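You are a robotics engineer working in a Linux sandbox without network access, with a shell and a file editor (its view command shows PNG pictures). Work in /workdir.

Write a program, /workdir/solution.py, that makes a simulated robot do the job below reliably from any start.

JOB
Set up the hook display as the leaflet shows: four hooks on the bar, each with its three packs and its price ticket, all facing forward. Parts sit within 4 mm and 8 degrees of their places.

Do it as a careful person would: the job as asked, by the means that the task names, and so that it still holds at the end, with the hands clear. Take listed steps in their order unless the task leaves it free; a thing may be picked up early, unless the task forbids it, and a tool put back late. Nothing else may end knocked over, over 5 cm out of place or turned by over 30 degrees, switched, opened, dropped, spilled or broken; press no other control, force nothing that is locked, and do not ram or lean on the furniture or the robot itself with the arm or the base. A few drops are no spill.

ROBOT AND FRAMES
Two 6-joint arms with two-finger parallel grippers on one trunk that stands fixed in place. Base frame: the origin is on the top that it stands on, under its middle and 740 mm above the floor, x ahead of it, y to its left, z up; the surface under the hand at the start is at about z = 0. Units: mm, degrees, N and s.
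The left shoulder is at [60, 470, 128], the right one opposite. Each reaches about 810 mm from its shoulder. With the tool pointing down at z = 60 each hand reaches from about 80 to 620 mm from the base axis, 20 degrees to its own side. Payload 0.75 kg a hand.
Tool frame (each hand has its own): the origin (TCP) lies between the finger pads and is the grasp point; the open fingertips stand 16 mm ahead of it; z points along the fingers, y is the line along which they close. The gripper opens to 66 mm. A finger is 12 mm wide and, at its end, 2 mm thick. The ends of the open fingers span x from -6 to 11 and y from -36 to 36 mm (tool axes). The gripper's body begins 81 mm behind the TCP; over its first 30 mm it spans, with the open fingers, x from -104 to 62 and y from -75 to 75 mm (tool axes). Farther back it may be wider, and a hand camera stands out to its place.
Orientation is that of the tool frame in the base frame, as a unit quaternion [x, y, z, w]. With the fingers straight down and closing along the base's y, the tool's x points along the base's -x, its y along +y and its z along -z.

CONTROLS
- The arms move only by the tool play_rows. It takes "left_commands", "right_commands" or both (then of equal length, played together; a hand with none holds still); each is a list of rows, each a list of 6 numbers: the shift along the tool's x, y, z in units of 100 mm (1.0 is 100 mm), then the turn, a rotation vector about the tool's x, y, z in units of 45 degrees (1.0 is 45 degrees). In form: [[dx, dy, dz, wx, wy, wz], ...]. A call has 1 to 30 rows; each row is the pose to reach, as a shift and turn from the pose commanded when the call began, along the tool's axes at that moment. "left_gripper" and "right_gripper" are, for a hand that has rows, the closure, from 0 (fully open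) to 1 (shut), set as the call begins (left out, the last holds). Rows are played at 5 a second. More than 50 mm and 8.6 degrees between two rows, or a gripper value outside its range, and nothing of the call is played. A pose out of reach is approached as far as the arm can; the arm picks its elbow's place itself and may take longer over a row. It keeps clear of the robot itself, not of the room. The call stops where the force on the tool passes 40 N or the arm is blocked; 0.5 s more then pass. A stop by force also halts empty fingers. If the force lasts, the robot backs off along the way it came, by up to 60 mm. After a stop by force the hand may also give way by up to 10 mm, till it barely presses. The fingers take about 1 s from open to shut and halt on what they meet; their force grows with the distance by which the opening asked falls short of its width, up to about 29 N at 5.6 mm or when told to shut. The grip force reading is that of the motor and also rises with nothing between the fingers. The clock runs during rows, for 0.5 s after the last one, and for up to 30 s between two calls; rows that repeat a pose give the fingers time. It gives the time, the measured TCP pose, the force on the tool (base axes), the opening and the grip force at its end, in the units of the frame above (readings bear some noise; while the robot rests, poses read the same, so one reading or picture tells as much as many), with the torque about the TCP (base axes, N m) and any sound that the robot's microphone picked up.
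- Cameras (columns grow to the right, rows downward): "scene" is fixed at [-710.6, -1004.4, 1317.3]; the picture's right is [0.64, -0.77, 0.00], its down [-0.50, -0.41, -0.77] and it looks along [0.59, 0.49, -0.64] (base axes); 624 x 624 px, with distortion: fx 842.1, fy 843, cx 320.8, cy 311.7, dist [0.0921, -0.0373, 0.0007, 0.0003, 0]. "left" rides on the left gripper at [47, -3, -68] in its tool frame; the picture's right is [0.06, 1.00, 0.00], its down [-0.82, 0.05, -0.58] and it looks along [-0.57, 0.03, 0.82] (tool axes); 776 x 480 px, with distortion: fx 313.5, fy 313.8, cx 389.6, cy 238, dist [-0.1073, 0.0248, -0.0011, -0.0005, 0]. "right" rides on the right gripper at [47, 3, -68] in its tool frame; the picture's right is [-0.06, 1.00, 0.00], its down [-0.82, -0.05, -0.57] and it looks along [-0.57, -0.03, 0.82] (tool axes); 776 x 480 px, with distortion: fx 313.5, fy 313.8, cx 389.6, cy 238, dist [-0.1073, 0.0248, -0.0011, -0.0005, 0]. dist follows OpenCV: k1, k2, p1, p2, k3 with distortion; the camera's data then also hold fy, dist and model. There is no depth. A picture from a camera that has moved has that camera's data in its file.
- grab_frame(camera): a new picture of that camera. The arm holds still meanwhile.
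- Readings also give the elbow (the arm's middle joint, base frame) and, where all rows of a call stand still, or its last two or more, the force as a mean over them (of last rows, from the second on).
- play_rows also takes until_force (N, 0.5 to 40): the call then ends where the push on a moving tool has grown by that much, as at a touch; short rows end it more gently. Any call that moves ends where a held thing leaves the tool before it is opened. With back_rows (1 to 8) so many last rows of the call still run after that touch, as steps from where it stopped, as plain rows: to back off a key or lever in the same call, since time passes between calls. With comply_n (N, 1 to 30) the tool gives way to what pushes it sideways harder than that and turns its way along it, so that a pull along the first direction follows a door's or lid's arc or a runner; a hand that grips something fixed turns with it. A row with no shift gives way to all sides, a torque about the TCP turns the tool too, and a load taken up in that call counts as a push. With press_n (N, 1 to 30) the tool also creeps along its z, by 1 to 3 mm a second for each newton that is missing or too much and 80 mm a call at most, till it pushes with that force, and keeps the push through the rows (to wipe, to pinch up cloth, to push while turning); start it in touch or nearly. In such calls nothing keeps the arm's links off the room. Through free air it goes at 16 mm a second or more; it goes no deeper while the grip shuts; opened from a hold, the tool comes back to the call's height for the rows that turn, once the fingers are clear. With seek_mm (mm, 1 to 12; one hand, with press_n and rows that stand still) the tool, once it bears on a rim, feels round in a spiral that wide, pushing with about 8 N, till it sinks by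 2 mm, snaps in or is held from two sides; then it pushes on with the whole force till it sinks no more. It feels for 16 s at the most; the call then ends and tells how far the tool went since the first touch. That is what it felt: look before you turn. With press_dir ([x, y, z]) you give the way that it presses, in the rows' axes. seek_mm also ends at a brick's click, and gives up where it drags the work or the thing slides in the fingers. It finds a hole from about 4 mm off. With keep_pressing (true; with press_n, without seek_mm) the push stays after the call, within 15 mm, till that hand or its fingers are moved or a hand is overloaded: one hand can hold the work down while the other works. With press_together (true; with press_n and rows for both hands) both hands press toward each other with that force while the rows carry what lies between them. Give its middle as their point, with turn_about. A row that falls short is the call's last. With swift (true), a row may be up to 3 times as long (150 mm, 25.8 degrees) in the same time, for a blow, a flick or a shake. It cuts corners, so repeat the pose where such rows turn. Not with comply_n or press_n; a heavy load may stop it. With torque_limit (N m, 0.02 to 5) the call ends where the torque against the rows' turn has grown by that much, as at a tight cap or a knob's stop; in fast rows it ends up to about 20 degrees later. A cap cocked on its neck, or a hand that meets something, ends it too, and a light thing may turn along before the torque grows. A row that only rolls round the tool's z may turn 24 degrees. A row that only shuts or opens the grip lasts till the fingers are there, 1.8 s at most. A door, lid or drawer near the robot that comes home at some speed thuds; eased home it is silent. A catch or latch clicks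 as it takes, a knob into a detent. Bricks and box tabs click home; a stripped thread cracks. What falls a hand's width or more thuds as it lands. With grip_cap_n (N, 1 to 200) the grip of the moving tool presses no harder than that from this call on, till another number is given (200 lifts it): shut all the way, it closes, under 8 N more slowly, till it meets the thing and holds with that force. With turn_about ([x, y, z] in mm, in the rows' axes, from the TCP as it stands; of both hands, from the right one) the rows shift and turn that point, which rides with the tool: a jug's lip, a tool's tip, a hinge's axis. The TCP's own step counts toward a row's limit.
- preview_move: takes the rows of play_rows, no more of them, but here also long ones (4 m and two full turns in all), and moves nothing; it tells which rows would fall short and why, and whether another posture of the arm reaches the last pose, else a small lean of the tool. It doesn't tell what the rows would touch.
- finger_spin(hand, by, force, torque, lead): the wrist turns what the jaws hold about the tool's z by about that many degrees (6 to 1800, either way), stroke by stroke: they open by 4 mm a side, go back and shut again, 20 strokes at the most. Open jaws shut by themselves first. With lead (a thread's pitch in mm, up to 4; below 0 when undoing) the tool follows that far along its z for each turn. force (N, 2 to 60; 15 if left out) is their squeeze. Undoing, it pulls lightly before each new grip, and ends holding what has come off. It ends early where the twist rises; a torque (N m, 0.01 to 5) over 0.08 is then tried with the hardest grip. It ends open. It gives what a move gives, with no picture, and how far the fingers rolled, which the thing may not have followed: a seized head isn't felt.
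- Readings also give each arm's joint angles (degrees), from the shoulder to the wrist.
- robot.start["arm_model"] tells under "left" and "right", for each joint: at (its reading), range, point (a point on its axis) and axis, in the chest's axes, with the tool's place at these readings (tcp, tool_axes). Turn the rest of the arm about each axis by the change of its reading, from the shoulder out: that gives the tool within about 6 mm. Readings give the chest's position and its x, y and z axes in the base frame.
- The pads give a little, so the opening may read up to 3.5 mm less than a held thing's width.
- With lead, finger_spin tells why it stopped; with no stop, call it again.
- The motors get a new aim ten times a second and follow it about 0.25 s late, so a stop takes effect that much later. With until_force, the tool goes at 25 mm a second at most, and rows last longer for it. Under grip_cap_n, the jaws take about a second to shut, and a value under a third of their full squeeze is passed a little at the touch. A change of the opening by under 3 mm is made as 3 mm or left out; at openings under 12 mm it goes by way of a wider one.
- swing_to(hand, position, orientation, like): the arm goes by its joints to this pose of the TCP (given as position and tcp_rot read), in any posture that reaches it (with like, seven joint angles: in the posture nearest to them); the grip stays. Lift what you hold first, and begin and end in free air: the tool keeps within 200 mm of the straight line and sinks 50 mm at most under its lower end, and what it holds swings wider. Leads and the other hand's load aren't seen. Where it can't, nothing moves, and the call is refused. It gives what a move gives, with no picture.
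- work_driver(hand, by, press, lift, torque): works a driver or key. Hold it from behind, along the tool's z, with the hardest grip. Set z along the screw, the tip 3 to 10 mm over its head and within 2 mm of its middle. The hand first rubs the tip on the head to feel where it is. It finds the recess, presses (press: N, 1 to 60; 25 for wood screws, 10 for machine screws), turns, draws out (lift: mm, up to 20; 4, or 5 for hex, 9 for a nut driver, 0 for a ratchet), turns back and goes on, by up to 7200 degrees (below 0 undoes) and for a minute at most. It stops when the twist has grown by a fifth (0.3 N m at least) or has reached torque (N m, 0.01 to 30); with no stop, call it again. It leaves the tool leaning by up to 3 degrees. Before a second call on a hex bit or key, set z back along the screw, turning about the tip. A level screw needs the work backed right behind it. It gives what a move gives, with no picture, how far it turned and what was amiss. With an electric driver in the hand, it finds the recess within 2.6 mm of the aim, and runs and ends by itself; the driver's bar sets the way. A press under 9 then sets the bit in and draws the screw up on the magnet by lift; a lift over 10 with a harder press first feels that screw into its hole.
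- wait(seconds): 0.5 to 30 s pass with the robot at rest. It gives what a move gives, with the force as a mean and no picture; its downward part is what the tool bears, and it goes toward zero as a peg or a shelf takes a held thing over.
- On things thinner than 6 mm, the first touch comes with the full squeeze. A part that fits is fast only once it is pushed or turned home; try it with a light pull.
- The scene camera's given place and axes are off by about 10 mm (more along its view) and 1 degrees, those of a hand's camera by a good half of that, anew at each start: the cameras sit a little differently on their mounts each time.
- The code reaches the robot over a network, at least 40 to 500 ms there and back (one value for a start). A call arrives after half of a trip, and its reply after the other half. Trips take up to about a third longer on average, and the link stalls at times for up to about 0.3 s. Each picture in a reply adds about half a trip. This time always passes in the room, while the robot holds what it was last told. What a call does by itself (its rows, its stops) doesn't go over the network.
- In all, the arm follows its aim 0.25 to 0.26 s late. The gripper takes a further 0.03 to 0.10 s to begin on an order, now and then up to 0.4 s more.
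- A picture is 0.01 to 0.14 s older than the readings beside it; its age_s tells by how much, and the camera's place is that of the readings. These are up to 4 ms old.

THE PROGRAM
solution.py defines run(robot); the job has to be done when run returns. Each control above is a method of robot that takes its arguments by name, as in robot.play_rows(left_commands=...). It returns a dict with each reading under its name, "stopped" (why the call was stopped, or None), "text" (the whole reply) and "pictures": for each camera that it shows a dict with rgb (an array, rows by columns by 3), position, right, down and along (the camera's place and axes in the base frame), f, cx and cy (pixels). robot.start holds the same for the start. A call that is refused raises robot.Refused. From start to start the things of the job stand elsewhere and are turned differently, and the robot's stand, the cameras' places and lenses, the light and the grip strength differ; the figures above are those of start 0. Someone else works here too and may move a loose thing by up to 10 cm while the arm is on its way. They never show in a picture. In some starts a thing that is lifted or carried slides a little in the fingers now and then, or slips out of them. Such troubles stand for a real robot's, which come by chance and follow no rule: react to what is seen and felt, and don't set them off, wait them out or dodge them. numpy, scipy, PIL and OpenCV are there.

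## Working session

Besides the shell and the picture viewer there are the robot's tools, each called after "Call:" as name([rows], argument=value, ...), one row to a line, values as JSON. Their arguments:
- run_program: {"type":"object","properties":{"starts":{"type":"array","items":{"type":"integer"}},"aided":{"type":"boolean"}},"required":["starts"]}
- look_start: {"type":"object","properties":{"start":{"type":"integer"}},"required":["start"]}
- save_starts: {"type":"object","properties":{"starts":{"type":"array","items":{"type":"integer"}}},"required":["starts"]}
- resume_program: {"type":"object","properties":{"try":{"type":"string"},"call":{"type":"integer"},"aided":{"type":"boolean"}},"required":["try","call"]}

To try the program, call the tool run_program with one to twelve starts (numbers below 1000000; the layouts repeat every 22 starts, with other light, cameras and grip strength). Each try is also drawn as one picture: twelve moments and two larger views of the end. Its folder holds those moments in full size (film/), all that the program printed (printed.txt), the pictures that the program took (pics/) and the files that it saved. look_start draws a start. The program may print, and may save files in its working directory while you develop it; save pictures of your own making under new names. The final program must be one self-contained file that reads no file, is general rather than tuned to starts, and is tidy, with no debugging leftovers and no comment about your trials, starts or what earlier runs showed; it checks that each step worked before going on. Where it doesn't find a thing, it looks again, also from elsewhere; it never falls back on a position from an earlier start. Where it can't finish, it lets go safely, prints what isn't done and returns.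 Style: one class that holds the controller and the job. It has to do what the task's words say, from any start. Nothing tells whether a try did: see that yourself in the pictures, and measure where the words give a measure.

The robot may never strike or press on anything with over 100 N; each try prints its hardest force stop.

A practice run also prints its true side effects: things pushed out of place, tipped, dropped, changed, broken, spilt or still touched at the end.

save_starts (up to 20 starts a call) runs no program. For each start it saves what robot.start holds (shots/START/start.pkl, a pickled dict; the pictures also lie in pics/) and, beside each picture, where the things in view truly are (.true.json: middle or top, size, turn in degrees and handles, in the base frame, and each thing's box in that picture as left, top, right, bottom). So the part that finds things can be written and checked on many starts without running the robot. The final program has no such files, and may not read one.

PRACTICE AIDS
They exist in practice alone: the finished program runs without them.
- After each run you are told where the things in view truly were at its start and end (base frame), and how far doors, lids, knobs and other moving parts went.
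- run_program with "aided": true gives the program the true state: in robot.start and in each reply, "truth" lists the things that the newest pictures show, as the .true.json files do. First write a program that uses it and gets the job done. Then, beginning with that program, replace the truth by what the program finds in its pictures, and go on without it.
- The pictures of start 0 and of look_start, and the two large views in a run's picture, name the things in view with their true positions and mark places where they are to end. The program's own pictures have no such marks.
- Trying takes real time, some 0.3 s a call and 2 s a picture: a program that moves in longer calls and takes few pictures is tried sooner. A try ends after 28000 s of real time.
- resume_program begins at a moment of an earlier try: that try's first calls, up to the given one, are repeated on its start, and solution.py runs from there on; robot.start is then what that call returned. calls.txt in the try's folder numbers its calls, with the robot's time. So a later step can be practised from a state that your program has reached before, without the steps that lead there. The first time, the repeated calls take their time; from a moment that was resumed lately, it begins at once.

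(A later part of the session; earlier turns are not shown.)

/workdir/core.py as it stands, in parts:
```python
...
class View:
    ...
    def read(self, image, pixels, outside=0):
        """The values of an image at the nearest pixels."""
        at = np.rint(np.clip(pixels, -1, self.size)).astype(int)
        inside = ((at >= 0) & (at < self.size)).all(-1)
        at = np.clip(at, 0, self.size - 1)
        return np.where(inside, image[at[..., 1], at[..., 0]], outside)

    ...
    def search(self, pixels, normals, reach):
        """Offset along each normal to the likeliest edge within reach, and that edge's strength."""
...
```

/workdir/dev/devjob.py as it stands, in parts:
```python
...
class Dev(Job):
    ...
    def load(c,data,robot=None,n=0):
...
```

```bash
cd /workdir; sed -n 238,313p src/f_job.py; cat src/e_plan.py
```

```text
            weights, points = bench.unseen * bool(missing), np.vstack(points)
            if not unsure and weights.sum() < 2:
                break
            weights = np.r_[weights, [4] * (len(points) - len(weights))]
            points = self.dice.choice(points, 300, p=weights / weights.sum())
            unread = next((part for part in unsure if part.trusted), None)
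            choices = {arm: [tool for tool in self.outlooks(arm, points) if not unread or unread.shows_face(tool @ arm.mount)]
                       for arm in self.arms}
            arm, joints = self.vantage(choices, points)
            if arm is None:
                break
            self.travel(arm, joints)
            view = self.look(arm)
            for part in unsure:
                telling = not part.trusted or part.shows_face(view.pose)
                part.looks += bench.coverage(view, part.middle[None], [])[0] * telling + 0.15
            bench.unseen *= 0.95

    # -------------------------------------------------------------------------------- planning

    def source(self, part, bodies=None):
        bodies = self.bench.obstacles(part) if bodies is None else bodies
        for arm in self.arms:
            if arm.load is part:
                return Station(part.shape, [part.pose], bodies + arm.bodies()[1:])
        return Station(part.shape, way_up(part, bodies), bodies + self.bench.beyond(part), allowance=part.allowance)

    def target(self, slot, part):
        return Station(part.shape, slot.way(), self.bench.obstacles(part), slot, slot.failures)

    def pickups(self, part, bodies=None):
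        """The ways to get hold of a part, as the beginnings of moves."""
        for arm in self.arms:
            if arm.load is part:
                return [Move(0, arm, part, arm.grip, ())]
        source = self.source(part, bodies)
        return [Move(grip.cost + 0.6 * self.other(arm).away + part.failures + part.misgiving(grip), arm, part, grip,
                     (source,)) for arm in self.arms for grip in part.kind.grips + part.grips if source.way]

    def awkwardness(self, part, bodies):
        """What it costs to get hold of a part among some bodies."""
        move = cheapest(self.pickups(part, bodies), 5)
        return move.cost - part.failures if move else np.inf

    def examine(self, part):
        """Searches for further grips if the usual ones leave little room at a part. If none leaves
        enough, less has to do."""
        lasting = self.bench.lasting(part)
        for bodies, bearable in ((lasting, 3.5), (self.bench.obstacles(part), 9)):
            source = self.source(part, bodies)
            if source.way and part.searches < 6 and self.awkwardness(part, bodies) > bearable + 3 * bool(part.grips):
                part.searches += 1
                for arm in self.arms:
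                    part.grips += source.improvise(arm, part.kind.holds, self.dice)
                if self.awkwardness(part, lasting) == np.inf:
                    part.allowance = min(1.5 * part.searches, 6)
                    self.examine(part)
                return

    def delivery(self, parts, slots, bearable=np.inf):
        """The best move that takes one of the parts straight to one of the slots, unless it is too awkward."""
        moves = []
        for part in parts:
            pickups = [move for move in self.pickups(part) if move.grip.cost < FIRM]
            for target in (self.target(slot, part) for slot in slots if slot.kind is part.kind):
                moves += [move._replace(cost=move.cost + target.cost, stations=(target,) + move.stations)
                          for move in pickups]
        move = cheapest(moves)
        return move if move and move.cost < bearable + 2 * move.part.moves else None

    def spots(self, part, rest, avoid):
        """Free places on the table where a part could rest in a given way. They are clear of the
        display, unless the part is due and so will not stay."""
        bench = self.bench
        passing = avoid is None and any(slot.kind is part.kind for slot in self.due())
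        bodies = bench.obstacles(part) + [bench.display] * (not passing)


# ------------------------------------------------------------------------------------- planning

class Station:
    """A place where a part is taken up, put down or handed over, with the part's poses on the way there."""

    def __init__(self, shape, way, bodies, slot=None, cost=0, taking=None, allowance=0):
        self.shape, self.way, self.bodies, self.slot = shape, way, bodies, slot
        self.cost, self.allowance = cost, allowance
        self.taking = taking  # the other hand's move
        self.strain, self.access = functools.cache(self.strain), functools.cache(self.access)

    def rooms(self):
        """The surroundings, and the part by itself."""
        return Room(self.bodies, self.allowance), Room([Body(self.shape, self.way[-1])])

    def strain(self, arm, grip):
        """A quick measure of how near the arm would come to its limits."""
        ends = [arm.joints(at @ grip.tool) for at in (self.way[0], self.way[-1])]
        slack, elbow = min(map(arm.slack, ends)), min(joints[2] for joints in ends)
        return max(1 - slack / 14, 0) + max(2 - elbow / 18, 0) ** 2 if slack > -6 else np.inf

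    def access(self, arm, grip, needed=2.0):
        """What the lack of room costs, and the tool's pose from which the open hand comes in."""
        tool = self.way[-1] @ grip.tool
        held = self.sweep(arm, [at @ grip.tool for at in self.way[::-1]], grip.width, self.rooms[0], needed)
        if held >= 0:
            for far, back in itertools.product((48, 28), (-tool[:3, 2], unit(Z - tool[:3, 2]), Z)):
                outside = shifted(tool, back * far)
                empty = self.sweep(arm, [tool, outside], grip.opening, self.rooms[0], needed)
                if empty >= 0 and self.frees([tool, outside], grip.opening, needed):
                    return 2.5 * (1 - min(held, empty)) ** 2 + (48 - far) / 40, outside
        return np.inf, None

    def way_in(self, arm, grip):
        """That pose, or None; once the move is under way, less room will do."""
        return next((outside for needed in (2.0, -1.0)
                     if (outside := self.access(arm, grip, needed)[1]) is not None), None)

    def frees(self, tools, width, needed):
        """Whether the open hand passes the part along some poses."""
        return all(self.rooms[1].clear(hand(tool, width), needed) for tool in stepped(tools, 10))

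    def admits(self, arm, tool):
        """Whether the arm, from its elbow to the middle line of its hand, fits at a pose."""
        return (arm.slack(arm.joints(tool) * [1, 1, 1, 1, 1, 0]) > -4
                and self.rooms[0].clear([(SPINE, tool)] + arm.links(tool, 0)[3:], -1))

    def rate(self, arm, grip, worst=-np.inf):
        """A measure, in mm, of the room that a grip leaves; below zero where there is none. It is
        not worked out in full if it is below some worst value."""
        tool, least, lacking = self.way[-1] @ grip.tool, 13.0, 0.0
        worth = penalty = -0.1 * grip.skew - 2 * max(grip.skew - grip.hold.skew, 0)
        for at in (tool, self.way[0] @ grip.tool, shifted(tool, tool[:3, 2] * -28)):
            if penalty < -30 or at is not tool and worth < worst:
                return worth - 1000
            links, slack = arm.links(at, grip.opening), arm.slack(arm.joints(arm.reading_for(at)))
            gaps = [distance for distance, _ in self.rooms[0].gaps(links, 13)] + [4 * slack - 3]
            if at is tool:
                gaps += [4 * distance - 5 for distance, body in self.rooms[1].gaps(links[:3], 4.5) if body]
            least, lacking = min(least, *gaps), lacking + sum(min(distance, 0) for distance in gaps)
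            worth = least + 0.3 * lacking + penalty
        return worth

    def polish(self, arm, grip, step, dice):
        """The rating of the best grip found within some degrees of a given one, and that grip."""
        best = self.rate(arm, grip)
        for _ in range(25):
            tried = grip.hold.grip(np.clip(grip.shares + dice.normal(size=3) * step / 25, 0, 1),
                                   turn(dice.normal(size=3) * step) @ grip.tool[:3, :3])
            if (worth := self.rate(arm, tried, best)) > best:
                best, grip = worth, tried
        return best, grip

    def improvise(self, arm, holds, dice):
        """Searches all ways to pinch the part for those that leave an arm the most room."""
        found = []
        for axes in Rotation.random(9000, rng=dice).as_matrix():
            hold, shares = holds[dice.integers(len(holds))], dice.uniform(size=3)
            if len(found) < 2400 and self.way[-1][2, :3] @ axes[:, 2] < 0 and \
                    self.admits(arm, self.way[-1] @ hold.grip(shares, axes).tool):
                grips = [hold.grip(shares, axes @ turn(Z * roll)) for roll in range(0, 360, 20)]
                found += [(self.rate(arm, grip, -60), grip) for grip in grips]
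        for count, step in ((24, 7), (12, 4), (8, 4), (6, 2.5), (6, 1.2)):
            found = [self.polish(arm, grip, step, dice) for _, grip in sorted(found, key=lambda entry: -entry[0])[:count]]
        return [grip for worth, grip in found if worth > -12]

    @staticmethod
    def sweep(arm, tools, width, room, needed):
        """The room that the arm has along some poses: 1 is ample, below 0 too little."""
        least, before = 11.0, None
        for tool in stepped(tools, 17):
            joints = arm.reach(tool, needed)
            if joints is None or before is not None and abs(joints - before).max() > 20:
                return -1
            least, before = room.clearance(arm.links(tool, width), least), joints
            if least < needed:
                return -1
        return (least - needed) / (11 - needed)


def way_up(part, bodies, rise=Z * 25):
    """The poses by which a part comes free of some bodies, from the last one back to where it is;
    None if it is caught in the stand."""
    if part.slot:
        way = part.slot.way()
        return [shifted(part.pose, (at - way[-1])[:3, 3]) for at in way]
    room = Room(bodies)
    needed = min(room.clearance([(part.shape, part.pose)], 5) - 1.5, 3)
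    sideways = [turn(Z * (bearing(part.pose[:3, 0]) + a)) @ X * far
                for far in (12, 40, 80, 130) for a in (0, 180, 45, -45, 90, -90, 135, -135)]
    for steps in [[rise]] + [[step + Z * 25, step + Z * 9, (unit(step) + Z) * 9] for step in sideways]:
        way = [shifted(part.pose, step) for step in steps] + [part.pose]
        if all(room.clear([(part.shape, at)], max(min(needed + 0.5 * (at - part.pose)[2, 3], -1), needed))
               for at in stepped(way, 8)[:-1]):
            return way
    way = [shifted(part.pose, rise), part.pose]
    return None if any(body.shape is STAND for _, body in room.gaps([(part.shape, way[0])], 0) if body) else way


Move = collections.namedtuple('Move', 'cost arm part grip stations')  # the first station is its goal


def feasible(moves, most=None, spent=frozenset()):
    """Yields the moves that can be made, with their full cost, roughly from the cheapest on. It tries
    so many at the most, and none whose goal is spent."""
    bounds = [move.cost + sum(s.strain(move.arm, move.grip) for s in move.stations) for move in moves]
    for k in itertools.islice((k for k in np.argsort(bounds) if spent.isdisjoint(moves[k].stations)), most):
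        move, cost = moves[k], bounds[k]
        for station in move.stations:
            if cost < np.inf:
                cost += station.access(move.arm, move.grip)[0]
        if cost < np.inf:
            yield move._replace(cost=cost)


def cheapest(moves, among=8):
    return min(itertools.islice(feasible(moves), among), key=lambda move: move.cost, default=None)


def travel_length(a, b):
    """About how far the hand goes between two sets of joint angles."""
    return np.linalg.norm((a - b) * [9, 9, 7, 4, 5, 4], axis=-1)


def detours(arm, start, goal, dice):
    """Joint angles by way of which a route may lead."""
    nodes = []
    for end in (start, goal):
        tool = arm.frames(end)[5]
        inward = unit((arm.shoulder - tool[:3, 3]) * [1, 1, 0])
        steps = [Z * up + back for up in (50, 110, 170) for back in (0, 70 * inward)]
        steps += [-70 * X, -70 * X + 90 * Z, -80 * tool[:3, 2]]
        nodes += [arm.joints(shifted(tool, step)) for step in steps]
        nodes += [end - [0, back, 0, 0, 0, 0] for back in (12, 30)]
    for share in dice.uniform(size=30):
        nodes.append(np.clip(start + (goal - start) * share + dice.normal(size=6) * [18, 12, 16, 20, 18, 25]
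                             - [0, 18, 0, 0, 0, 0], *arm.limits.T))
    return [joints for joints in nodes if arm.slack(joints) >= 0]


def height(placed):
    """How high the hand and its load are, up to where nothing is in their way."""
    return min(lowest(placed[:-4]), HEADROOM)


def escape(arm, joints, room, dice, margin, climb):
    """Joint angles that lead in small steps out of a tight place, always toward more room."""
    def cramp(tool):
        joints = arm.joints(tool)
        slack, placed = arm.slack(joints), arm.laden(joints)
        if slack < min(arm.slack(path[0]), 0) or abs(joints - path[-1]).max() > 15:
            return np.inf
        return sum((24 - distance) ** 4 for distance, _ in room.gaps(placed, 24)) / 2000 - climb * height(placed)

    path, step = [joints], np.r_[Z, 0, 0, 0]
    for _ in range(24):
        tool, placed = arm.frames(path[-1])[5], arm.laden(path[-1])
        if room.clear(placed, margin) and (climb < 0.2 or height(placed) == HEADROOM):
            break
        for scatter in (0.8, 0.4, 0.2):
            steps = unit(np.vstack([step, step + dice.normal(size=(12, 6)) * scatter]))
            tools = [nudged(tool, step * [14, 14, 14, 3, 3, 3], tool[:3, 3]) for step in steps]
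            best = np.argmin(cramps := [cramp(at) for at in tools])
            step = steps[best]
        if cramps[best] < cramp(tool):
            path.append(arm.joints(tools[best]))
    return path


def connect(arm, start, goal, room, dice, margin):
    """Joint angles that lead to a goal clear of everything, and above the loose things if that can
    be; None if none are found."""
    def passable(i, j):
        count = int(lengths[i, j] / (1.5 * margin)) + 1
        for share in sorted(np.arange(1, count + 1) / count, key=lambda s: s * 7.3 % 1):
            joints = nodes[i] + (nodes[j] - nodes[i]) * share
            placed = arm.laden(joints)
            needed = min(margin, *(at_ends - 1.5 + 0.1 * travel_length(joints, nodes[:2])))
            if height(placed) < min(heights[i], heights[j]) - 12 or not room.clear(placed, needed):
                return False
        return True

    nodes = np.array([start, goal] + detours(arm, start, goal, dice))
    placings = [arm.laden(joints) for joints in nodes]
    at_ends = np.array([room.clearance(placed, 30) for placed in placings[:2]])
    keep = [k for k, placed in enumerate(placings) if k < 2 or room.clear(placed, margin)]
    nodes, heights = nodes[keep], np.array([height(placings[k]) for k in keep])
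    places = np.array([placings[k][-5][1][:2, 3] for k in keep])
    low = np.minimum((HEADROOM - heights) / 40, 2)
    lengths = travel_length(nodes[:, None], nodes[None])
    costs = lengths + 90 + 1.5 * (low[:, None] + low) * np.linalg.norm(places[:, None] - places, axis=2)
    checked = set()
    for _ in range(60):
        previous = dijkstra(costs, indices=1, return_predecessors=True)[1]
        if previous[0] < 0:
            break
        path = [0]
        while path[-1] != 1:
            path.append(previous[path[-1]])
        for i, j in zip(path, path[1:]):
            if (i, j) not in checked and not passable(i, j):
                costs[i, j] = costs[j, i] = np.inf
                break
            checked.add((i, j))
        else:
            return list(nodes[path[1:]])
    return None


def route(arm, start, goal, room, dice):
    """The same, begun and ended in small steps where there is little room."""
    for margin, climb in ((20, 0.05), (12, 0.1), (20, 0.3), (12, 0.3), (6, 0.3)):
        out, back = (escape(arm, end, room, dice, 9 + 30 * climb, climb) for end in (start, goal))
        middle = connect(arm, out[-1], back[-1], room, dice, margin)
        if middle is not None:
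            return out[1:] + middle + back[-2::-1]
    return None
```

```bash
cd /workdir; cat src/c_vision.py; cat dev/devjob.py dev/stub.py dev/sub.py dev/build.sh
```

```text
# ------------------------------------------------------------------------------------- pictures

class View:
    """A picture without distortion, turned upright, and the pose of the camera that took it."""

    maps = {}
    numbers = itertools.count()

    def __init__(self, picture, gains=1):
        height, width = picture['rgb'].shape[:2]
        self.size = np.array([int(width * 1.16), int(height * 1.1)])
        self.f = picture['f']
        self.centre = (self.size - 1) / 2
        key = (picture['f'], picture['cx'], picture['cy'])
        if key not in View.maps:
            lens = np.array([[self.f, 0, picture['cx']], [0, picture.get('fy', self.f), picture['cy']], [0, 0, 1]])
            plain = np.array([[-self.f, 0, self.centre[0]], [0, -self.f, self.centre[1]], [0, 0, 1]])
            u, v = cv2.initUndistortRectifyMap(lens, np.array(picture.get('dist', np.zeros(5)), float),
                                               None, plain, tuple(self.size), cv2.CV_32FC1)
            View.maps[key] = u, v, (u > 2) & (u < width - 3) & (v > 2) & (v < height - 3)
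        u, v, self.valid = View.maps[key]
        self.rgb = cv2.remap(np.ascontiguousarray(picture['rgb']), u, v, cv2.INTER_CUBIC,
                             borderMode=cv2.BORDER_REPLICATE)
        self.smooth = cv2.GaussianBlur(self.rgb * np.float32(gains), (0, 0), 0.8)
        self.pose = camera_pose(picture)
        self.pivot = np.zeros(3)
        self.anchor, self.spread = self.pose, None
        self.riders = []  # (shape, pose in the camera's frame) of what moves with the camera
        self.number, self.located = next(View.numbers), False
        self._ridges = {}
        hue, saturation, value = cv2.split(cv2.cvtColor(self.smooth / 255, cv2.COLOR_RGB2HSV))
        coloured = self.valid & (saturation * value > 0.075)
        self.tint = {colour: coloured & (abs(wrap(hue - middle)) < span) & (saturation > least)
                     for colour, (middle, span, _, least) in HUES.items()}
        self.paint = {colour: tint & (saturation > HUES[colour][2]) for colour, tint in self.tint.items()}

    loosen = Body.loosen

    def white_balance(self):
        """The gains for red, green and blue that would give the table in this picture its true colour."""
        pixels = self.project(np.mgrid[50:600:10, -500:500:10, :1].reshape(3, -1).T)[0]
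        columns, rows = pixels[self.read(self.valid, pixels) > 0].astype(int).T
        colours = self.smooth[rows, columns] + 0.01
        gains = TABLE_COLOUR * colours[:, 1:2] / colours
        plausible = (abs(gains - 1) < 0.2).all(1) & (colours[:, 1] > 65)
        return np.median(gains[plausible], axis=0) if plausible.sum() > 100 else np.ones(3)

    def gradients(self, image):
        """Twice the direction of the edge at each pixel, as cosine and sine, and its strength."""
        gx, gy = (cv2.Sobel(image, -1, *d, scale=0.125) for d in ((1, 0), (0, 1)))
        total = np.ones((1, 3), np.float32)
        c, s = cv2.transform(gx * gx - gy * gy, total), cv2.transform(2 * gx * gy, total)
        energy = cv2.magnitude(c, s) + 1e-6
        floor = (2.0 + 0.022 * cv2.transform(image, total / 3)) ** 2
        return c / energy, s / energy, energy / (energy + floor)

    def ridges(self, shrink):
        """For eight directions, a shrunk map of how near an edge of that direction is."""
        if shrink not in self._ridges:
            base = 2 if shrink > 2 else 1
            image = self.smooth if base == 1 else cv2.resize(self.smooth, None, fx=0.5, fy=0.5,
                                                             interpolation=cv2.INTER_AREA)
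            c, s, strength = self.gradients(image)
            width = shrink // base
            maps = []
            for a in np.arange(8) * np.pi / 4:
                agree = np.maximum(c * math.cos(a) + s * math.sin(a) - 0.6, 0) * 2.5
                spread = cv2.dilate(strength * agree, np.ones((width | 1,) * 2, np.uint8))
                small = cv2.resize(spread, tuple(self.size // shrink), interpolation=cv2.INTER_AREA)
                small = cv2.GaussianBlur(small, (0, 0), 0.7)
                small -= 0.7 * cv2.blur(small, (11, 11))
                maps.append(cv2.copyMakeBorder(small, 1, 1, 1, 1, cv2.BORDER_CONSTANT))
            self._ridges[shrink] = np.array(maps)
        return self._ridges[shrink]

    def ridge_score(self, pixels, normals, shrink):
        """How well pixels with these normals lie on edges."""
        maps = self.ridges(shrink)
        high, wide = maps.shape[1:]
        direction = np.rint(np.arctan2(normals[..., 1], normals[..., 0]) * (8 / np.pi)).astype(np.int32) % 8
        u = np.clip((pixels[..., 0] + 0.5) / shrink + 1, 0, wide - 1).astype(np.int32)
        v = np.clip((pixels[..., 1] + 0.5) / shrink + 1, 0, high - 1).astype(np.int32)
        return maps.ravel()[(direction * high + v) * wide + u]

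    @property
    def eye(self):
        return self.pose[:3, 3]

    def project(self, points):
        """Pixels and depths of points."""
        local = (points - self.eye) @ self.pose[:3, :3]
        depth = local[..., 2]
        return local[..., :2] / np.maximum(depth, 1)[..., None] * self.f + self.centre, depth

    def rays(self, pixels):
        flat = (np.asarray(pixels, float) - self.centre) / self.f
        return np.concatenate([flat, np.ones(flat.shape[:-1] + (1,))], -1) @ self.pose[:3, :3].T

    def on_level(self, pixels, z):
        rays = self.rays(pixels)
        return self.eye + rays * ((z - self.eye[2]) / np.minimum(rays[..., 2:], -1e-3))

    def surfaced(self, body):
        """The pose of a body, moved along the line of sight if it would else be sunk in the table."""
        away = body.middle - self.eye
        return shifted(body.pose, away / min(away[2], -30) * max(-lowest([(body.shape, body.pose)]), 0))

    def read(self, image, pixels, outside=0):
        """The values of an image at the nearest pixels."""
        at = np.rint(np.clip(pixels, -1, self.size)).astype(int)
        inside = ((at >= 0) & (at < self.size)).all(-1)
        at = np.clip(at, 0, self.size - 1)
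        return np.where(inside, image[at[..., 1], at[..., 0]], outside)

    def hidden(self, points, bodies, own=None):
        """Which points lie behind the bodies or behind what rides with the camera."""
        hidden = np.zeros(len(points), bool)
        rays = points - self.eye
        length = np.linalg.norm(rays, axis=1)
        rays = rays / length[:, None]
        placed = [(b.shape, b.pose, -0.15 if b is own else 0.4) for b in bodies]
        placed += [(shape, self.pose @ at, 0.8) for shape, at in self.riders]
        for shape, at, margin in placed:
            to = apply(at, shape.middle) - self.eye
            ahead = np.clip(rays @ to, 0, length)
            near = ~hidden & (to @ to - 2 * ahead * (rays @ to) + ahead ** 2 < (shape.radius + 1) ** 2)
            if near.any():
                back = inverse(at)
                hidden[near] = shape.hides(apply(back, self.eye), apply(back, points[near]), margin)
        return hidden

    def edges(self, body, others=(), gap=3.0):
        """Indices of a body's edge samples in sight, about a gap of pixels apart, and which of
        them lie on its outline."""
        shape = body.shape
        eye = apply(inverse(body.pose), self.eye)
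        index = np.flatnonzero(shape.real)
        to_eye = eye - shape.points[index]
        facing = np.einsum('nkj,nj->nk', shape.sides[index], to_eye) > 0
        outline = facing[:, 0] != facing[:, 1]
        keep = np.where(shape.rounded[index], outline, facing.any(1))
        index, outline = index[keep], outline[keep]
        points = apply(body.pose, shape.points[index])
        pixels, depth = self.project(points)
        ahead = self.project(points + shape.along[index] @ body.pose[:3, :3].T * shape.spacing)[0]
        keep = ((depth > 15) & (self.read(self.valid, pixels) > 0)
                & (shape.rank[index] * gap < np.linalg.norm(ahead - pixels, axis=1)))
        index, outline, points = index[keep], outline[keep], points[keep]
        keep = ~self.hidden(points, [body] + [b for b in others if b is not body], body)
        return index[keep], outline[keep]

    def trace(self, body, index):
        """Points, pixels and outward picture normals of edge samples."""
        shape, rotation = body.shape, body.pose[:3, :3]
        points = apply(body.pose, shape.points[index])
        across = np.cross(points - self.eye, shape.along[index] @ rotation.T)
        across *= np.where((across * (shape.sides[index].sum(1) @ rotation.T)).sum(1) < 0, -1, 1)[:, None]
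        return points, self.project(points)[0], unit(across @ self.pose[:3, :2])

    def rim(self, body, others=(), gap=3.0):
        """The same for the samples in sight on a body's outline."""
        index, outline = self.edges(body, others, gap)
        return self.trace(body, index[outline])

    def search(self, pixels, normals, reach):
        """Offset along each normal to the likeliest edge within reach, and that edge's strength."""
        half = int(np.ceil(reach)) + 2
        steps = np.arange(-half, half + 1)
        line = pixels[:, None] + normals[:, None] * steps[:, None]
        along = np.c_[normals[:, 1], -normals[:, 0]][:, None] * 1.3
        strips = [cv2.remap(self.smooth, (line + k * along).astype(np.float32), None, cv2.INTER_LINEAR,
                            borderMode=cv2.BORDER_REPLICATE) for k in (-1, 0, 1)]
        mean = sum(strips) / 3
        across = np.linalg.norm(mean[:, 2:] - mean[:, :-2], axis=2) / 2
        askew = np.linalg.norm(strips[2] - strips[0], axis=2)[:, 1:-1] / 2.6
        slope = np.maximum(across - askew, 0) / (2.0 + 0.022 * mean[:, 1:-1].mean(2))
        peak = (across[:, 1:-1] >= across[:, :-2]) & (across[:, 1:-1] > across[:, 2:])
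        strength = slope[:, 1:-1] ** 2 / (1 + slope[:, 1:-1] ** 2) * peak
        best = (strength * (1 + 0.1 * np.log1p(slope[:, 1:-1]))
                * np.exp(-(steps[2:-2] / reach) ** 2)).argmax(1)
        rows = np.arange(len(pixels))
        before, top, after = (across[rows, best + k] for k in range(3))
        fine = np.clip((before - after) / np.minimum(2 * (before - 2 * top + after), -1e-6), -0.5, 0.5)
        return steps[2:-2][best] + fine, strength[rows, best]

    def agreement(self, body, others):
        """The samples in sight on a body's outline, and how surely (0 to 1) each lies on an edge."""
        points, pixels, normals = self.rim(body, others)
        if not len(pixels):
            return points, np.zeros(0)
        offset, strength = self.search(pixels, normals, 2.0)
        return points, (abs(offset) < 1.5) * np.minimum(strength / 0.5, 1)

    def support(self, body, others=()):
        """The share of a body's outline that lies on edges, and how many samples are in sight."""
        found = self.agreement(body, others)[1]
        return found.sum() / max(len(found), 1), len(found)

    def sees(self, body, points, normals, others, grazing=0.15):
        """Which points on a body's surface face the camera, which are in sight, and their pixels."""
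        eye = apply(inverse(body.pose), self.eye)
        facing = (unit(eye - points) * normals).sum(1) > grazing
        facing[facing] = ~body.shape.hides(eye, points[facing], -0.15)
        points = apply(body.pose, points)
        pixels, depth = self.project(points)
        seen = facing & (depth > 15) & (self.read(self.valid, pixels) > 0)
        seen[seen] = ~self.hidden(points[seen], [b for b in others if b is not body])
        return facing, seen, pixels

    def rate(self, kind, poses, shrink, paint):
        """How well the edges, and a blurred mask of its colour, show a part at each of many poses."""
        shape, index = kind.shape, kind.sample
        local = (inverse(self.pose) @ poses)[:, :3].astype(np.float32)
        eyes = -np.einsum('nji,nj->ni', local[:, :, :3], local[:, :, 3])

        def facing(points, normals):
            return eyes @ normals.T.astype(np.float32) > (points * normals).sum(1)

        def placed(vectors, weight, n, m):
            return (local @ np.c_[vectors, np.full(len(vectors), weight)].T.astype(np.float32))[n, :, m]

        one, other = (facing(shape.points[index], shape.sides[index, k]) for k in (0, 1))
        n, m = np.nonzero(np.where(shape.rounded[index], one != other, one | other))
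        points, along = placed(shape.points[index], 1, n, m), placed(shape.along[index], 0, n, m)
        flat = points[:, :2] / np.maximum(points[:, 2:], 1)
        normals = (along[:, :2] - flat * along[:, 2:])[:, ::-1] * np.float32([1, -1])
        found = self.ridge_score(flat * self.f + self.centre, normals, shrink)
        score = np.bincount(n, found * np.minimum(np.hypot(*normals.T), 1), len(poses)) / len(n) * len(poses)
        if paint is not None:
            plain = np.flatnonzero(~kind.printed)[::4]
            n, m = np.nonzero(facing(kind.skin[plain], kind.normals[plain]))
            points = placed(kind.skin[plain], 1, n, m)
            found = self.read(paint, points[:, :2] / np.maximum(points[:, 2:], 1) * self.f + self.centre)
            score += 0.5 * np.bincount(n, found, len(poses)) / (np.bincount(n, None, len(poses)) + 2)
        return score

    def guesses(self, kind, pixels, rests, paint, dice, count=4000):
        """The few poses, best first, in which a part that rests in one of these ways on the table
        and covers some of these pixels matches the picture best."""
        def spun(poses, degrees):
            out = poses.copy()
            out[:, :3, :3] = Rotation.from_rotvec(degrees, degrees=True).as_matrix() @ poses[:, :3, :3]
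            out[:, :3, 3] += (poses[:, :3, :3] - out[:, :3, :3]) @ kind.shape.middle
            return out

        poses = spun(rests[dice.integers(len(rests), size=count)], np.outer(dice.uniform(0, 360, count), Z))
        marks = kind.skin[~kind.printed] if kind.colour else kind.shape.points[kind.shape.real]
        marks = np.einsum('nij,nj->ni', poses[:, :3, :3], dice.choice(marks, count)) + poses[:, :3, 3]
        poses[:, :3, 3] += self.on_level(dice.choice(pixels, count), marks[:, 2:]) - marks
        scale = np.median((poses[:, :3, 3] - self.eye) @ self.pose[:3, 2]) / self.f
        tumbling = len(rests) > 10
        ends = np.c_[[kind.shape.low, kind.shape.high], [1, 1]]
        for shrink, blur in ((8, 7), (8, 4), (4, 3), (4, 2), (2, 0)):
            order = np.argsort(-self.rate(kind, poses, shrink, paint))[:300]
            spots = (poses[order] @ ends.T).reshape(len(order), -1)
            leaders = []
            for k in range(len(order)):
                if (np.linalg.norm(spots[leaders] - spots[k], axis=1) > (blur or 5) * 1.5 * scale).all():
                    leaders.append(k)
                    if len(leaders) == 24:
                        break
            poses = poses[order[leaders]]
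            if blur:
                step = 0.6 * blur * scale
                jitter = dice.normal(size=(len(poses) * 40, 6)) * [1, 1, 0.3, 0.2, 0.2, 1.5]
< truncated lines 268-310 >
...  _, pixels, normals = view.trace(body, index)
                offset, strength = view.search(pixels, normals, reach)
                matches.append((view, body, body.shape.points[index], normals,
                                (pixels * normals).sum(1) + offset, strength * np.where(outline, 1, 0.7)))
        for scale in (0.6 * reach, 0.4 * reach, 0.3 * reach):
            normal_matrix = np.zeros((6 * len(loose),) * 2)
            pull = np.zeros(6 * len(loose))
            for item in loose:
                k = slot[id(item)]
                normal_matrix[k, k] = np.diag(item.spread ** -2.0)
                pull[k] = difference(item.anchor, item.pose, item.pivot) / item.spread ** 2
            for view, body, local, normals, found, strength in matches:
                points = apply(body.pose, local)
                pixels, depth = view.project(points)
                miss = found - (pixels * normals).sum(1)
                weight = strength / (1 + (miss / scale) ** 2) ** 2 / (0.6 * reach) ** 2
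                lean = -((pixels - view.centre) * normals).sum(1) / view.f
                slope = np.c_[normals, lean] @ view.pose[:3, :3].T * (view.f / np.maximum(depth, 10))[:, None]
                rows = [(slot[id(item)], sign * np.c_[slope, np.radians(
                            np.cross(points - apply(item.pose, item.pivot), slope))])
                        for item, sign in ((view, -1), (body, 1)) if item.spread is not None]
                for k, a in rows:
                    pull[k] += a.T @ (weight * miss)
                    for j, b in rows:
                        normal_matrix[k, j] += a.T @ (weight[:, None] * b)
            step = np.linalg.solve(normal_matrix, pull)
            for item in loose:
                item.pose = nudged(item.pose, step[slot[id(item)]], apply(item.pose, item.pivot))
    doubt = np.linalg.inv(normal_matrix)
    for item in loose:
        item.doubt = doubt[slot[id(item)], slot[id(item)]]


def hunt(view, item, bodies, others=(), tries=3):
    """Searches the spread of a loosened item (the view or one body) for the pose that the picture
    supports best, and leaves the item there. Returns that support."""
    everything = list(bodies) + [b for b in others if b not in bodies]
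    dice = np.random.default_rng(0)
    traces = [view.trace(b, view.edges(b, everything, 4.0)[0]) for b in bodies]
    points, pixels, normals = (np.vstack([t[k] for t in traces]) for k in range(3))
    if len(points) < 10:
        return 0.0
    keep = dice.permutation(len(points))[:260]
    points, pixels, normals = points[keep], pixels[keep], normals[keep]
    start, pivot = item.pose, apply(item.pose, item.pivot)
    sign = -0.1 if item is view else 0.1
    motion = np.array([(view.project(apply(nudged(np.eye(4), sign * e, pivot), points))[0] - pixels) * 10
                       for e in np.eye(6)])
    effect = np.einsum('kni,ni->kn', motion, normals)
    effect = effect @ effect.T / len(points)
    offset = difference(start, item.anchor, item.pivot)
    steps = np.vstack([np.zeros(6), dice.normal(size=(2500, 6)) * item.spread - offset])
    for shrink, blur in ((8, 7), (8, 4), (4, 3), (4, 2), (2, 1.2), (2, 0)):
        moved = pixels.astype(np.float32) + (steps @ motion.reshape(6, -1)).astype(np.float32).reshape(
            len(steps), -1, 2)
        score = view.ridge_score(moved, normals, shrink).mean(1)
        score -= 0.003 * (((steps + offset) / item.spread) ** 2).sum(1)
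        leaders = []
        for k in np.argsort(-score)[:400]:
            gaps = steps[k] - np.array(leaders).reshape(-1, 6)
            if (np.einsum('ni,ij,nj->n', gaps, effect, gaps) > (blur or 3) ** 2).all():
                leaders.append(steps[k])
                if len(leaders) == 20:
                    break
        steps = np.array(leaders)
        if blur:
            scatter = np.linalg.inv(np.diag(3 / item.spread ** 2) + 4 * effect / blur ** 2)
            jitter = dice.multivariate_normal(np.zeros(6), scatter, (len(steps), 70))
            steps = np.vstack([steps, (steps[:, None] + jitter).reshape(-1, 6)])
    held = [(x, x.spread) for x in (view, *bodies) if x is not item]
    for x, _ in held:
        x.spread = None
    results = []
    for step in steps[:tries]:
        item.pose = nudged(start, step, pivot)
        fit([view], bodies, others, (5, 3, 2, 2))
        found = np.array([view.support(b, everything) for b in bodies])
        total = found[:, 0] @ found[:, 1]
        stray = ((difference(item.pose, item.anchor, item.pivot) / item.spread) ** 2).sum()
        share = total / max(found[:, 1].sum(), 1)
        results.append((total / (found[:, 1].sum() + 20) - 0.003 * stray, share, item.pose, item.doubt))
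    for x, spread in held:
        x.spread = spread
    _, share, item.pose, item.doubt = max(results, key=lambda r: r[0])
    return share
import sys,os; sys.path.insert(0,'/workdir/dev'); sys.path.insert(0,'/workdir')
os.environ['OPENBLAS_NUM_THREADS']='1'
import core
from core import *
from cal import draw, grid
import pickle,time,io,traceback
cv2.setNumThreads(1)
np.set_printoptions(suppress=True,linewidth=220,precision=1)
CHAOS=np.random.default_rng(1); G={}; COUNT=collections.Counter(); CAP=dict(calls=1400,real=6600); T_START=time.time()
for k in [HOOKS,*PACKS.values(),*TICKETS.values()]:
    G['k'+str(k)]=k; G['s'+str(k)]=k.shape
for n,v in list(vars(core).items()):
    if isinstance(v,Shape): G.setdefault('g'+n,v)
for n,(sh,*_) in FIXTURES.items(): G['f'+n]=sh
for n,sh in enumerate(SIDES): G['side%d'%n]=sh
for n,sh in FINGERS.items(): G['F%d'%n]=sh
IDS={id(v):k for k,v in G.items()}
class P(pickle.Pickler):
    def persistent_id(s,o): return IDS.get(id(o))
class U(pickle.Unpickler):
    def persistent_load(s,k): return G[k]
def light(v):
    if v is None: return None
    v=copy.copy(v); v.rgb=v.smooth=v.paint=v.tint=v.valid=None; v._ridges={}; return v
def rest_of(part):
    for k,rest in enumerate(part.kind.rests):
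        for twin in (part.pose, part.pose @ HALF_TURN)[:2 if part.kind.colour else 1]:
            if angle(rest[2, :3], twin[2, :3]) < 4.5 and abs(rest[2, 3] - twin[2, 3]) < 8: return k
Bench.rest_of=staticmethod(rest_of)
GAINS={}
def gains_of(run):
    import json
    for n in('left','right'):
        p=json.load(open(f'/workdir/runs/{run}/pics/000_{n}.json')); p['rgb']=cv2.imread(f'/workdir/runs/{run}/pics/000_{n}.png')[...,::-1]
        GAINS[n]=View(p).white_balance()
    return GAINS
def upgrade(s):
    s.bench.middle=X*(s.bench.origin[0]-215)
    for a in s.arms:
        a.limits=np.array([[-164,164],[-81.7,78.2],[15,155.7],[-164,164],[14,115],[-164,164.]])
        vars(a).setdefault('gains',GAINS.get(a.name,1))
        vars(a).setdefault('away',getattr(s,'busy',None) is a)
    for x in s.bench.slots: vars(x).setdefault('adjustments',0); vars(x).setdefault('sightings',collections.deque(maxlen=5))
    vars(s).setdefault('knocks',0); s.bench.bounds=Bench(s.bench.origin,s.arms,s.dice).bounds
    for p in s.bench.parts:
        for k,v in vars(Part(p.kind,p.pose)).items(): vars(p).setdefault(k,v)
class Rob:
    """counts calls"""
    def __init__(s,r): s.r=r; s.start=r.start; s.n=0; s.last=r.start; s.t=0; s.truth=r.start.get('truth')
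    def __getattr__(s,k):
        if k=='Refused': return s.r.Refused
        def f(**kw):
            if s.n>CAP['calls'] or time.time()-T_START>CAP['real']: raise SystemError('dev cap')
            rep=getattr(s.r,k)(**kw); s.n+=1; s.t=rep.get('t',s.t); s.last=rep
            if rep.get('truth'): s.truth=rep['truth']
            if s.n==3: open('keys.txt','w').write(repr({k:v for k,v in rep.items() if k not in ('pictures','truth')}))
            extra=[l for l in rep.get('text','').split('\n') if any(w in l.lower() for w in ('sound','thud','click','heard','short','stop','fell')) and 'stops so far' not in l]
            if extra or rep.get('stopped'): open('log.txt','a').write(f'[{s.n} t{s.t:.0f}] REPLY {rep.get("stopped")} {extra}\n')
            return rep
        return f
class Dev(Job):
    def __init__(s,robot):
        Job.__init__(s,Rob(robot)); s.setup()
    def setup(s):
        s.f=open('log.txt','a'); s.t0=time.time(); os.makedirs('ov',exist_ok=True); os.makedirs('st',exist_ok=True)
    def log(s,*a):
        print(f'[{s.robot.n} t{s.robot.t:.0f} r{time.time()-s.t0:.0f} c{time.process_time():.0f}]',*a,file=s.f,flush=True)
    def state(s):
        views=[a.view for a in s.arms]
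        for a in s.arms: a.view=light(a.view)
        b=io.BytesIO(); P(b).dump({k:v for k,v in vars(s).items() if k not in('robot','f','t0','pending')})
        for a,v in zip(s.arms,views): a.view=v
        return b.getvalue()
    def save(s,name): open(f'st/{name}.pkl','wb').write(s.state())
    @classmethod
    def load(c,data,robot=None,n=0):
        if isinstance(data,str) and 'runs/' in data: gains_of(data.split('/')[-3])
        s=c.__new__(c); vars(s).update(U(io.BytesIO(open(data,'rb').read() if isinstance(data,str) else data)).load())
        s.robot=robot
        if s.bench: upgrade(s)
        if robot is not None:
            s.robot=Rob(robot); s.robot.n=n; s.setup()
        View.numbers=itertools.count(10000+n)
        return s
    def photograph(s,arm):
        st=s.state()
        v=Job.photograph(s,arm); pic=dict(s.robot.last['pictures'][arm.name])
        pic['rgb']=cv2.imencode('.png',np.ascontiguousarray(pic['rgb']))[1]
        pickle.dump((arm.name,pic,st,s.robot.last.get('truth')),open(f'st/look{s.robot.n:04d}.pkl','wb'))
        return v
    def look(s,arm):
        before=list(s.bench.parts); g=arm.grip.tool if arm.load else None; t=time.process_time(); op=s.other(arm).load and s.other(arm).load.pose
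        v=Job.look(s,arm); B=s.bench
        msg=f'look {arm.name} {time.process_time()-t:.1f}s loc={int(v.located)} {difference(v.pose,v.anchor,v.pivot) if v.located else ""} unseen={B.unseen.sum():.0f}'
        if arm.load: msg+=f' inhand={difference(inverse(arm.grip.tool),inverse(g),g[:3,3])} w={arm.width}'
        o=s.other(arm)
        if o.load: msg+=f' watch={difference(o.load.pose,op,o.load.kind.point)} {o.load.seen==v.number}'
        for p in B.parts:
            if p not in before: msg+=f'\n     + {p.kind} {p.middle} rest={B.rest_of(p)} yaw={bearing(p.pose[:3,0]):.0f}'
        for p in before:
            if p not in B.parts: msg+=f'\n     - {p.kind} {p.middle}'
        s.log(msg)
        bodies=B.things()[:4]+[p for p in B.parts if p is not arm.load]
        im=draw(v,bodies,gain=1.3)
        if arm.load:
            w=copy.copy(v); w.pose=arm.tool@arm.mount; w.riders=v.riders[:3]; im=draw(w,[arm.load],im=im)
        cv2.putText(im,str(s.robot.n),(8,24),0,.8,(0,255,255),2)
        cv2.imwrite(f'ov/{s.robot.n:04d}.jpg',im,[1,88])
        return v
    def settle(s,arm,tool,within,point=(0,0,0)):
        n=s.robot.n; m0=difference(tool,arm.tool,point)
        m=Job.settle(s,arm,tool,within,point)
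        s.log(f'  settle({within}) {m0} -> {difference(tool,arm.tool,point)} in {s.robot.n-n} F={np.array(s.robot.last.get(arm.name+"_contact_force",0))}'); return m
    def carry(s,arm,way,within=None):
        m=Job.carry(s,arm,way,within)
        s.log(f'  carry to {way[-1][:3,3]} miss {m} F={np.array(s.robot.last.get(arm.name+"_contact_force",0))}'); return m
    def lower(s,arm,at,rise):
        m=Job.lower(s,arm,at,rise)
        s.log(f'  lower to {at[:3,3]} +{rise} miss {s.align(arm,at@pose(Z*rise))} F={np.array(s.robot.last.get(arm.name+"_contact_force",0))}'); return m
    def correct(s,slot):
        s.log('CORRECT',slot.name,slot.error()); p=slot.part; Job.correct(s,slot)
        s.log('  CORRECTED',slot.name,slot.filled and slot.error(),s.true_of(p))
    drops={}
    def follow(s,arm,path,touching=False):
        k=arm.load and arm.load.kind.name
        if k and len(path)>9 and s.drops.get(k,0)>0 and not s.other(arm).load and CHAOS.random()<s.odds and getattr(s,'going',0):
            n=CHAOS.integers(2,len(path)); s.drops[k]-=1; Job.follow(s,arm,path[:n],True)
            s.log('INJECTED DROP MOVE',arm.load.kind,arm.load.middle-s.bench.origin)
            for g in (0,1): s.note(s.robot.play_rows(**{arm.name+'_commands':[[0]*6]*2,arm.name+'_gripper':g}))
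            s.check_load(arm); path=path[n:]
        Job.follow(s,arm,path,touching)
    def go(s,arm,goal):
        s.going=1
        try: Job.go(s,arm,goal)
        finally: s.going=0
    def finish(s):
        Job.finish(s)
        for x in s.bench.slots: s.log('FINAL',x.name,x.filled and x.error(),x.done)
    def next_move(s,slots):
        t=time.process_time(); m=Job.next_move(s,slots)
        if m is None:
            s.log('NO MOVE for',[x.name for x in slots],'missing',list(map(str,s.bench.missing()))); COUNT['nomove']+=1
            if COUNT['nomove']>8: raise SystemError('dev cap')
        else:
            st=m.stations[0]
            s.log(f'MOVE {m.arm.name} {m.part.kind} {m.part.middle} -> {st.slot.name if st.slot else st.way[-1][:3,3]}{" HANDOVER" if st.taking else ""} cost {m.cost:.1f} approach {m.grip.tool[:3,2].round(1)} closing {m.grip.tool[:3,1].round(1)} plan {time.process_time()-t:.1f}s')
        return m
    def take(s,arm,part,grip):
        Job.take(s,arm,part,grip); s.log('  took',part.kind,'w',arm.width); s.save(f'{s.robot.n:04d}')
    def put(s,arm,station):
        p=arm.load; Job.put(s,arm,station)
        if station.taking: return
        s.log('  PUT',p.kind,p.middle,'err',difference(p.pose,p.slot.nominal if p.slot else station.way[-1],p.shape.middle),'seen',p.seen==arm.view.number,s.true_of(p))
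    def true_of(s,p):
        T=s.robot.last.get('truth')
        if not T: return ''
        t=min(T,key=lambda t:np.linalg.norm(t['centre']-p.middle)); return f"| true {t['name']} {t['centre']} yaw {t['yaw']} tilt {t.get('tilt')}"
    def advance(s):
        s.save(f'{s.robot.n:04d}')
        try: return Job.advance(s)
        except Setback as e:
            s.log('SETBACK',e); COUNT[str(e)]+='slipped' not in str(e)
            if COUNT[str(e)]>4 or sum(COUNT.values())>12: raise SystemError('dev cap')
            raise
    def get_ready(s):
        ok=Job.get_ready(s); s.log('ready',ok,s.bench and s.bench.origin,[difference(a.mount,a.stated_mount) for a in s.arms]); return ok
import sys; sys.path.insert(0,'/workdir/dev')
from devjob import *
def run(robot):
    j=Dev(robot); core.print=lambda *a: j.log(*a) if str(a[0]).startswith('Setback') else print(str(a[0])[:100])
    try: j.run()
    except Exception as e:
        j.log(traceback.format_exc()); print('crash',e)
def sub(f,a,b):
    f='/workdir/src/'+f if '/' not in f else f
    s=open(f).read(); assert s.count(a)==1,(f,a,s.count(a)); open(f,'w').write(s.replace(a,b))

def block(f,start,end,new):
    f='/workdir/src/'+f if '/' not in f else f
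    s=open(f).read(); assert s.count(start)==1,(start,s.count(start)); i=s.index(start); j=s.index(end,i+1) if end else len(s)
    open(f,'w').write(s[:i]+new+s[j:])
#!/bin/bash
cd /workdir; cat src/*.py > core.py
```

```bash
cd /workdir; grep -h "ready True" runs/03[3-8]*/log.txt | sed 's/.*ready True \(\[[^]]*\]\).*/\1/' | awk '{printf "%s ", $0} END {print ""}'; 
python - <<'E'
import glob,re
# how often is the look before a hook is seated not located?
n=0;bad=[]
for f in sorted(glob.glob('runs/03[0-8]*/log.txt')):
    L=open(f).read().split('\n'); mode=None; prev=None
    for l in L:
        if ' MOVE ' in l: mode='hook' if re.search(r'-> hook \d',l) else None; took=False
        if 'took' in l: took=True
        if mode and 'carry to' in l and prev and 'look' in prev:
            n+=1
            if 'loc=0' in prev: bad.append((f[5:18],prev[:60]))
        if l.startswith('['): prev=l if 'settle' not in l else prev
print(n,len(bad)); print(*bad[:20],sep='\n')
import json
hi=[]
for f in glob.glob('shots/*/pics/*scene.true.json')+glob.glob('shots/*/*scene.true.json'):
    T=json.load(open(f)); T=T['things'] if isinstance(T,dict) and 'things' in T else T
    for t in T:
        c=t.get('centre') or t.get('middle')
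        if c and c[2]>100 and any(w in t['name'] for w in('hook','pack','ticket')): hi.append((f,t['name'],c))
print(len(glob.glob('shots/*')),hi[:10])
E
```

```text
[432.1  77.4   0. ] [445.   -7.8   0. ] [389.   40.5  -0. ] [435.4 -23.3  -0. ] [385.7 -67.3  -0. ] [380.  -67.2   0. ] [ 437.1 -110.6   -0. ] [437.6 -18.8  -0. ] [383.7 -60.2  -0. ] [436.  -22.3  -0. ] [ 441.7 -120.4   -0. ] [432.8  33.9  -0. ] [436.  -22.6  -0. ] [435.9 -25.7   0. ] [435.8 -22.4  -0. ] [432.4  77.3   0. ] [436.6 -24.9  -0. ] [436.3 -22.7  -0. ] [435.9 -22.3  -0. ] [ 437.9 -111.6   -0. ] [436.1 -22.2  -0. ] [431.4  76.8   0. ] [436.2 -22.2  -0. ] [436.3 -23.   -0. ] [438.  -18.4   0. ] [ 437.5 -106.4   -0. ] [380.7 -67.3   0. ] [440.9  89.6  -0. ] [436.3 -25.   -0. ] [438.4  86.4  -0. ] [425.4  75.4   0. ] [438.4  -8.   -0. ] [435.5 -23.3  -0. ] [ 434.6 -117.3   -0. ] [ 438.4 -112.    -0. ] 
211 1
('038_start122/', '[228 t605 r1394 c253] look right 1.2s loc=0  unseen=82 inhan')
24 []
```

```bash
cd /workdir; grep -n "class Room" -A62 src/a_geometry.py; cat dev/fin.py dev/ev.sh dev/res.sh
```

```text
250:class Room:
251-    """The table and some bodies on it, as things to keep clear of."""
252-
253-    def __init__(self, bodies, allowance=0):
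254-        self.allowance = allowance  # how much of the margin in the shapes of an arm's links may be used up
255-        self.bodies = [(body.shape, body.pose, body) for body in bodies]
256-        corners = [apply(body.pose, body.shape.corners) for body in bodies]
257-        self.low = np.reshape([c.min(0) for c in corners], (-1, 3))
258-        self.high = np.reshape([c.max(0) for c in corners], (-1, 3))
259-
260-    def gaps(self, placed, enough):
261-        """Yields (distance, body) for all that is nearer than enough; None stands for the table."""
262-        for shape, at in placed:
263-            corners = apply(at, shape.corners)
264-            low, high = corners.min(0), corners.max(0)
265-            height = 4 * low[2] + 6 if shape.may_graze else low[2]
266-            if height < enough:
267-                yield height, None
268-            for k in np.flatnonzero(((low - enough < self.high) & (high + enough > self.low)).all(1)):
269-                grazing = shape.may_graze and self.bodies[k][0].may_graze and low[2] < 22
270-                distance = gap(shape, shifted(at, Z * 6) if grazing else at, *self.bodies[k][:2], enough)
271-                distance += self.allowance * (not shape.may_graze)
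272-                if distance < enough:
273-                    yield distance, self.bodies[k][2]
274-
275-    def clearance(self, placed, enough):
276-        return min((distance for distance, _ in self.gaps(placed, enough)), default=enough)
277-
278-    def clear(self, placed, needed):
279-        return next(self.gaps(placed, needed), None) is None
# fin.py run... : final verdict from the log
import sys,re,numpy as np
for r in sys.argv[1:]:
    L=open(r+'/log.txt').read().split('\n'); F=[l for l in L if 'FINAL' in l]
    E=[(np.linalg.norm(np.array(m[1].split(),float).reshape(2,3),axis=1),l.split('FINAL')[1].split('[')[0]) for l in F if (m:=re.search(r'FINAL[^\[]*\[(.*)\]',l))]
    S=[re.sub(r'^\[(\d+).*SETBACK',r'\1',l) for l in L if 'SETBACK' in l]
    print(r[5:],[l for l in L if l[:1]=='['][-1].split(']')[0][1:],len(E),E and ['%.1f%s'%(lambda e:(e[0][k],e[1]))(max(E,key=lambda e:e[0][k])) for k in (0,1)],'corr',sum('CORRECT ' in l for l in L),'|','; '.join(S)[:420])
#!/bin/bash
# ev.sh run [from] [to] : events
grep -E "MOVE|SETBACK|REPLY|CORRECT|Error|ready" /workdir/runs/$1/log.txt | grep -v "None ..stops so far[^]]*N.]" | awk -v a=${2:-0} -v b=${3:-99999} '{n=substr($1,2)+0} n>=a&&n<=b' | sed -E 's/ r[0-9]+ c[0-9]+//; s/ +/ /g; s/\[ /[/g; s/\(the readings.*//; s/; the commanded.*//; s/approach/a/; s/closing/c/; s/([0-9]{2})\.[0-9]?/\1/g' | cut -c1-${W:-150}
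#!/bin/bash
# res.sh run state n 'extra code' : writes a resuming solution.py
cat > /workdir/solution.py <<F
import sys; sys.path.insert(0,'/workdir/dev')
from devjob import *
import devjob
def run(robot):
    j=Dev.load('/workdir/runs/$1/st/$2.pkl',robot,$3); core.print=lambda *a: j.log(*a) if str(a[0]).startswith('Setback') else print(str(a[0])[:100])
    $4
    try: j.work(); j.bench.doubt_all(); j.work(); j.finish()
    except Exception as e:
        j.log(traceback.format_exc()); print('crash',e)
F
```

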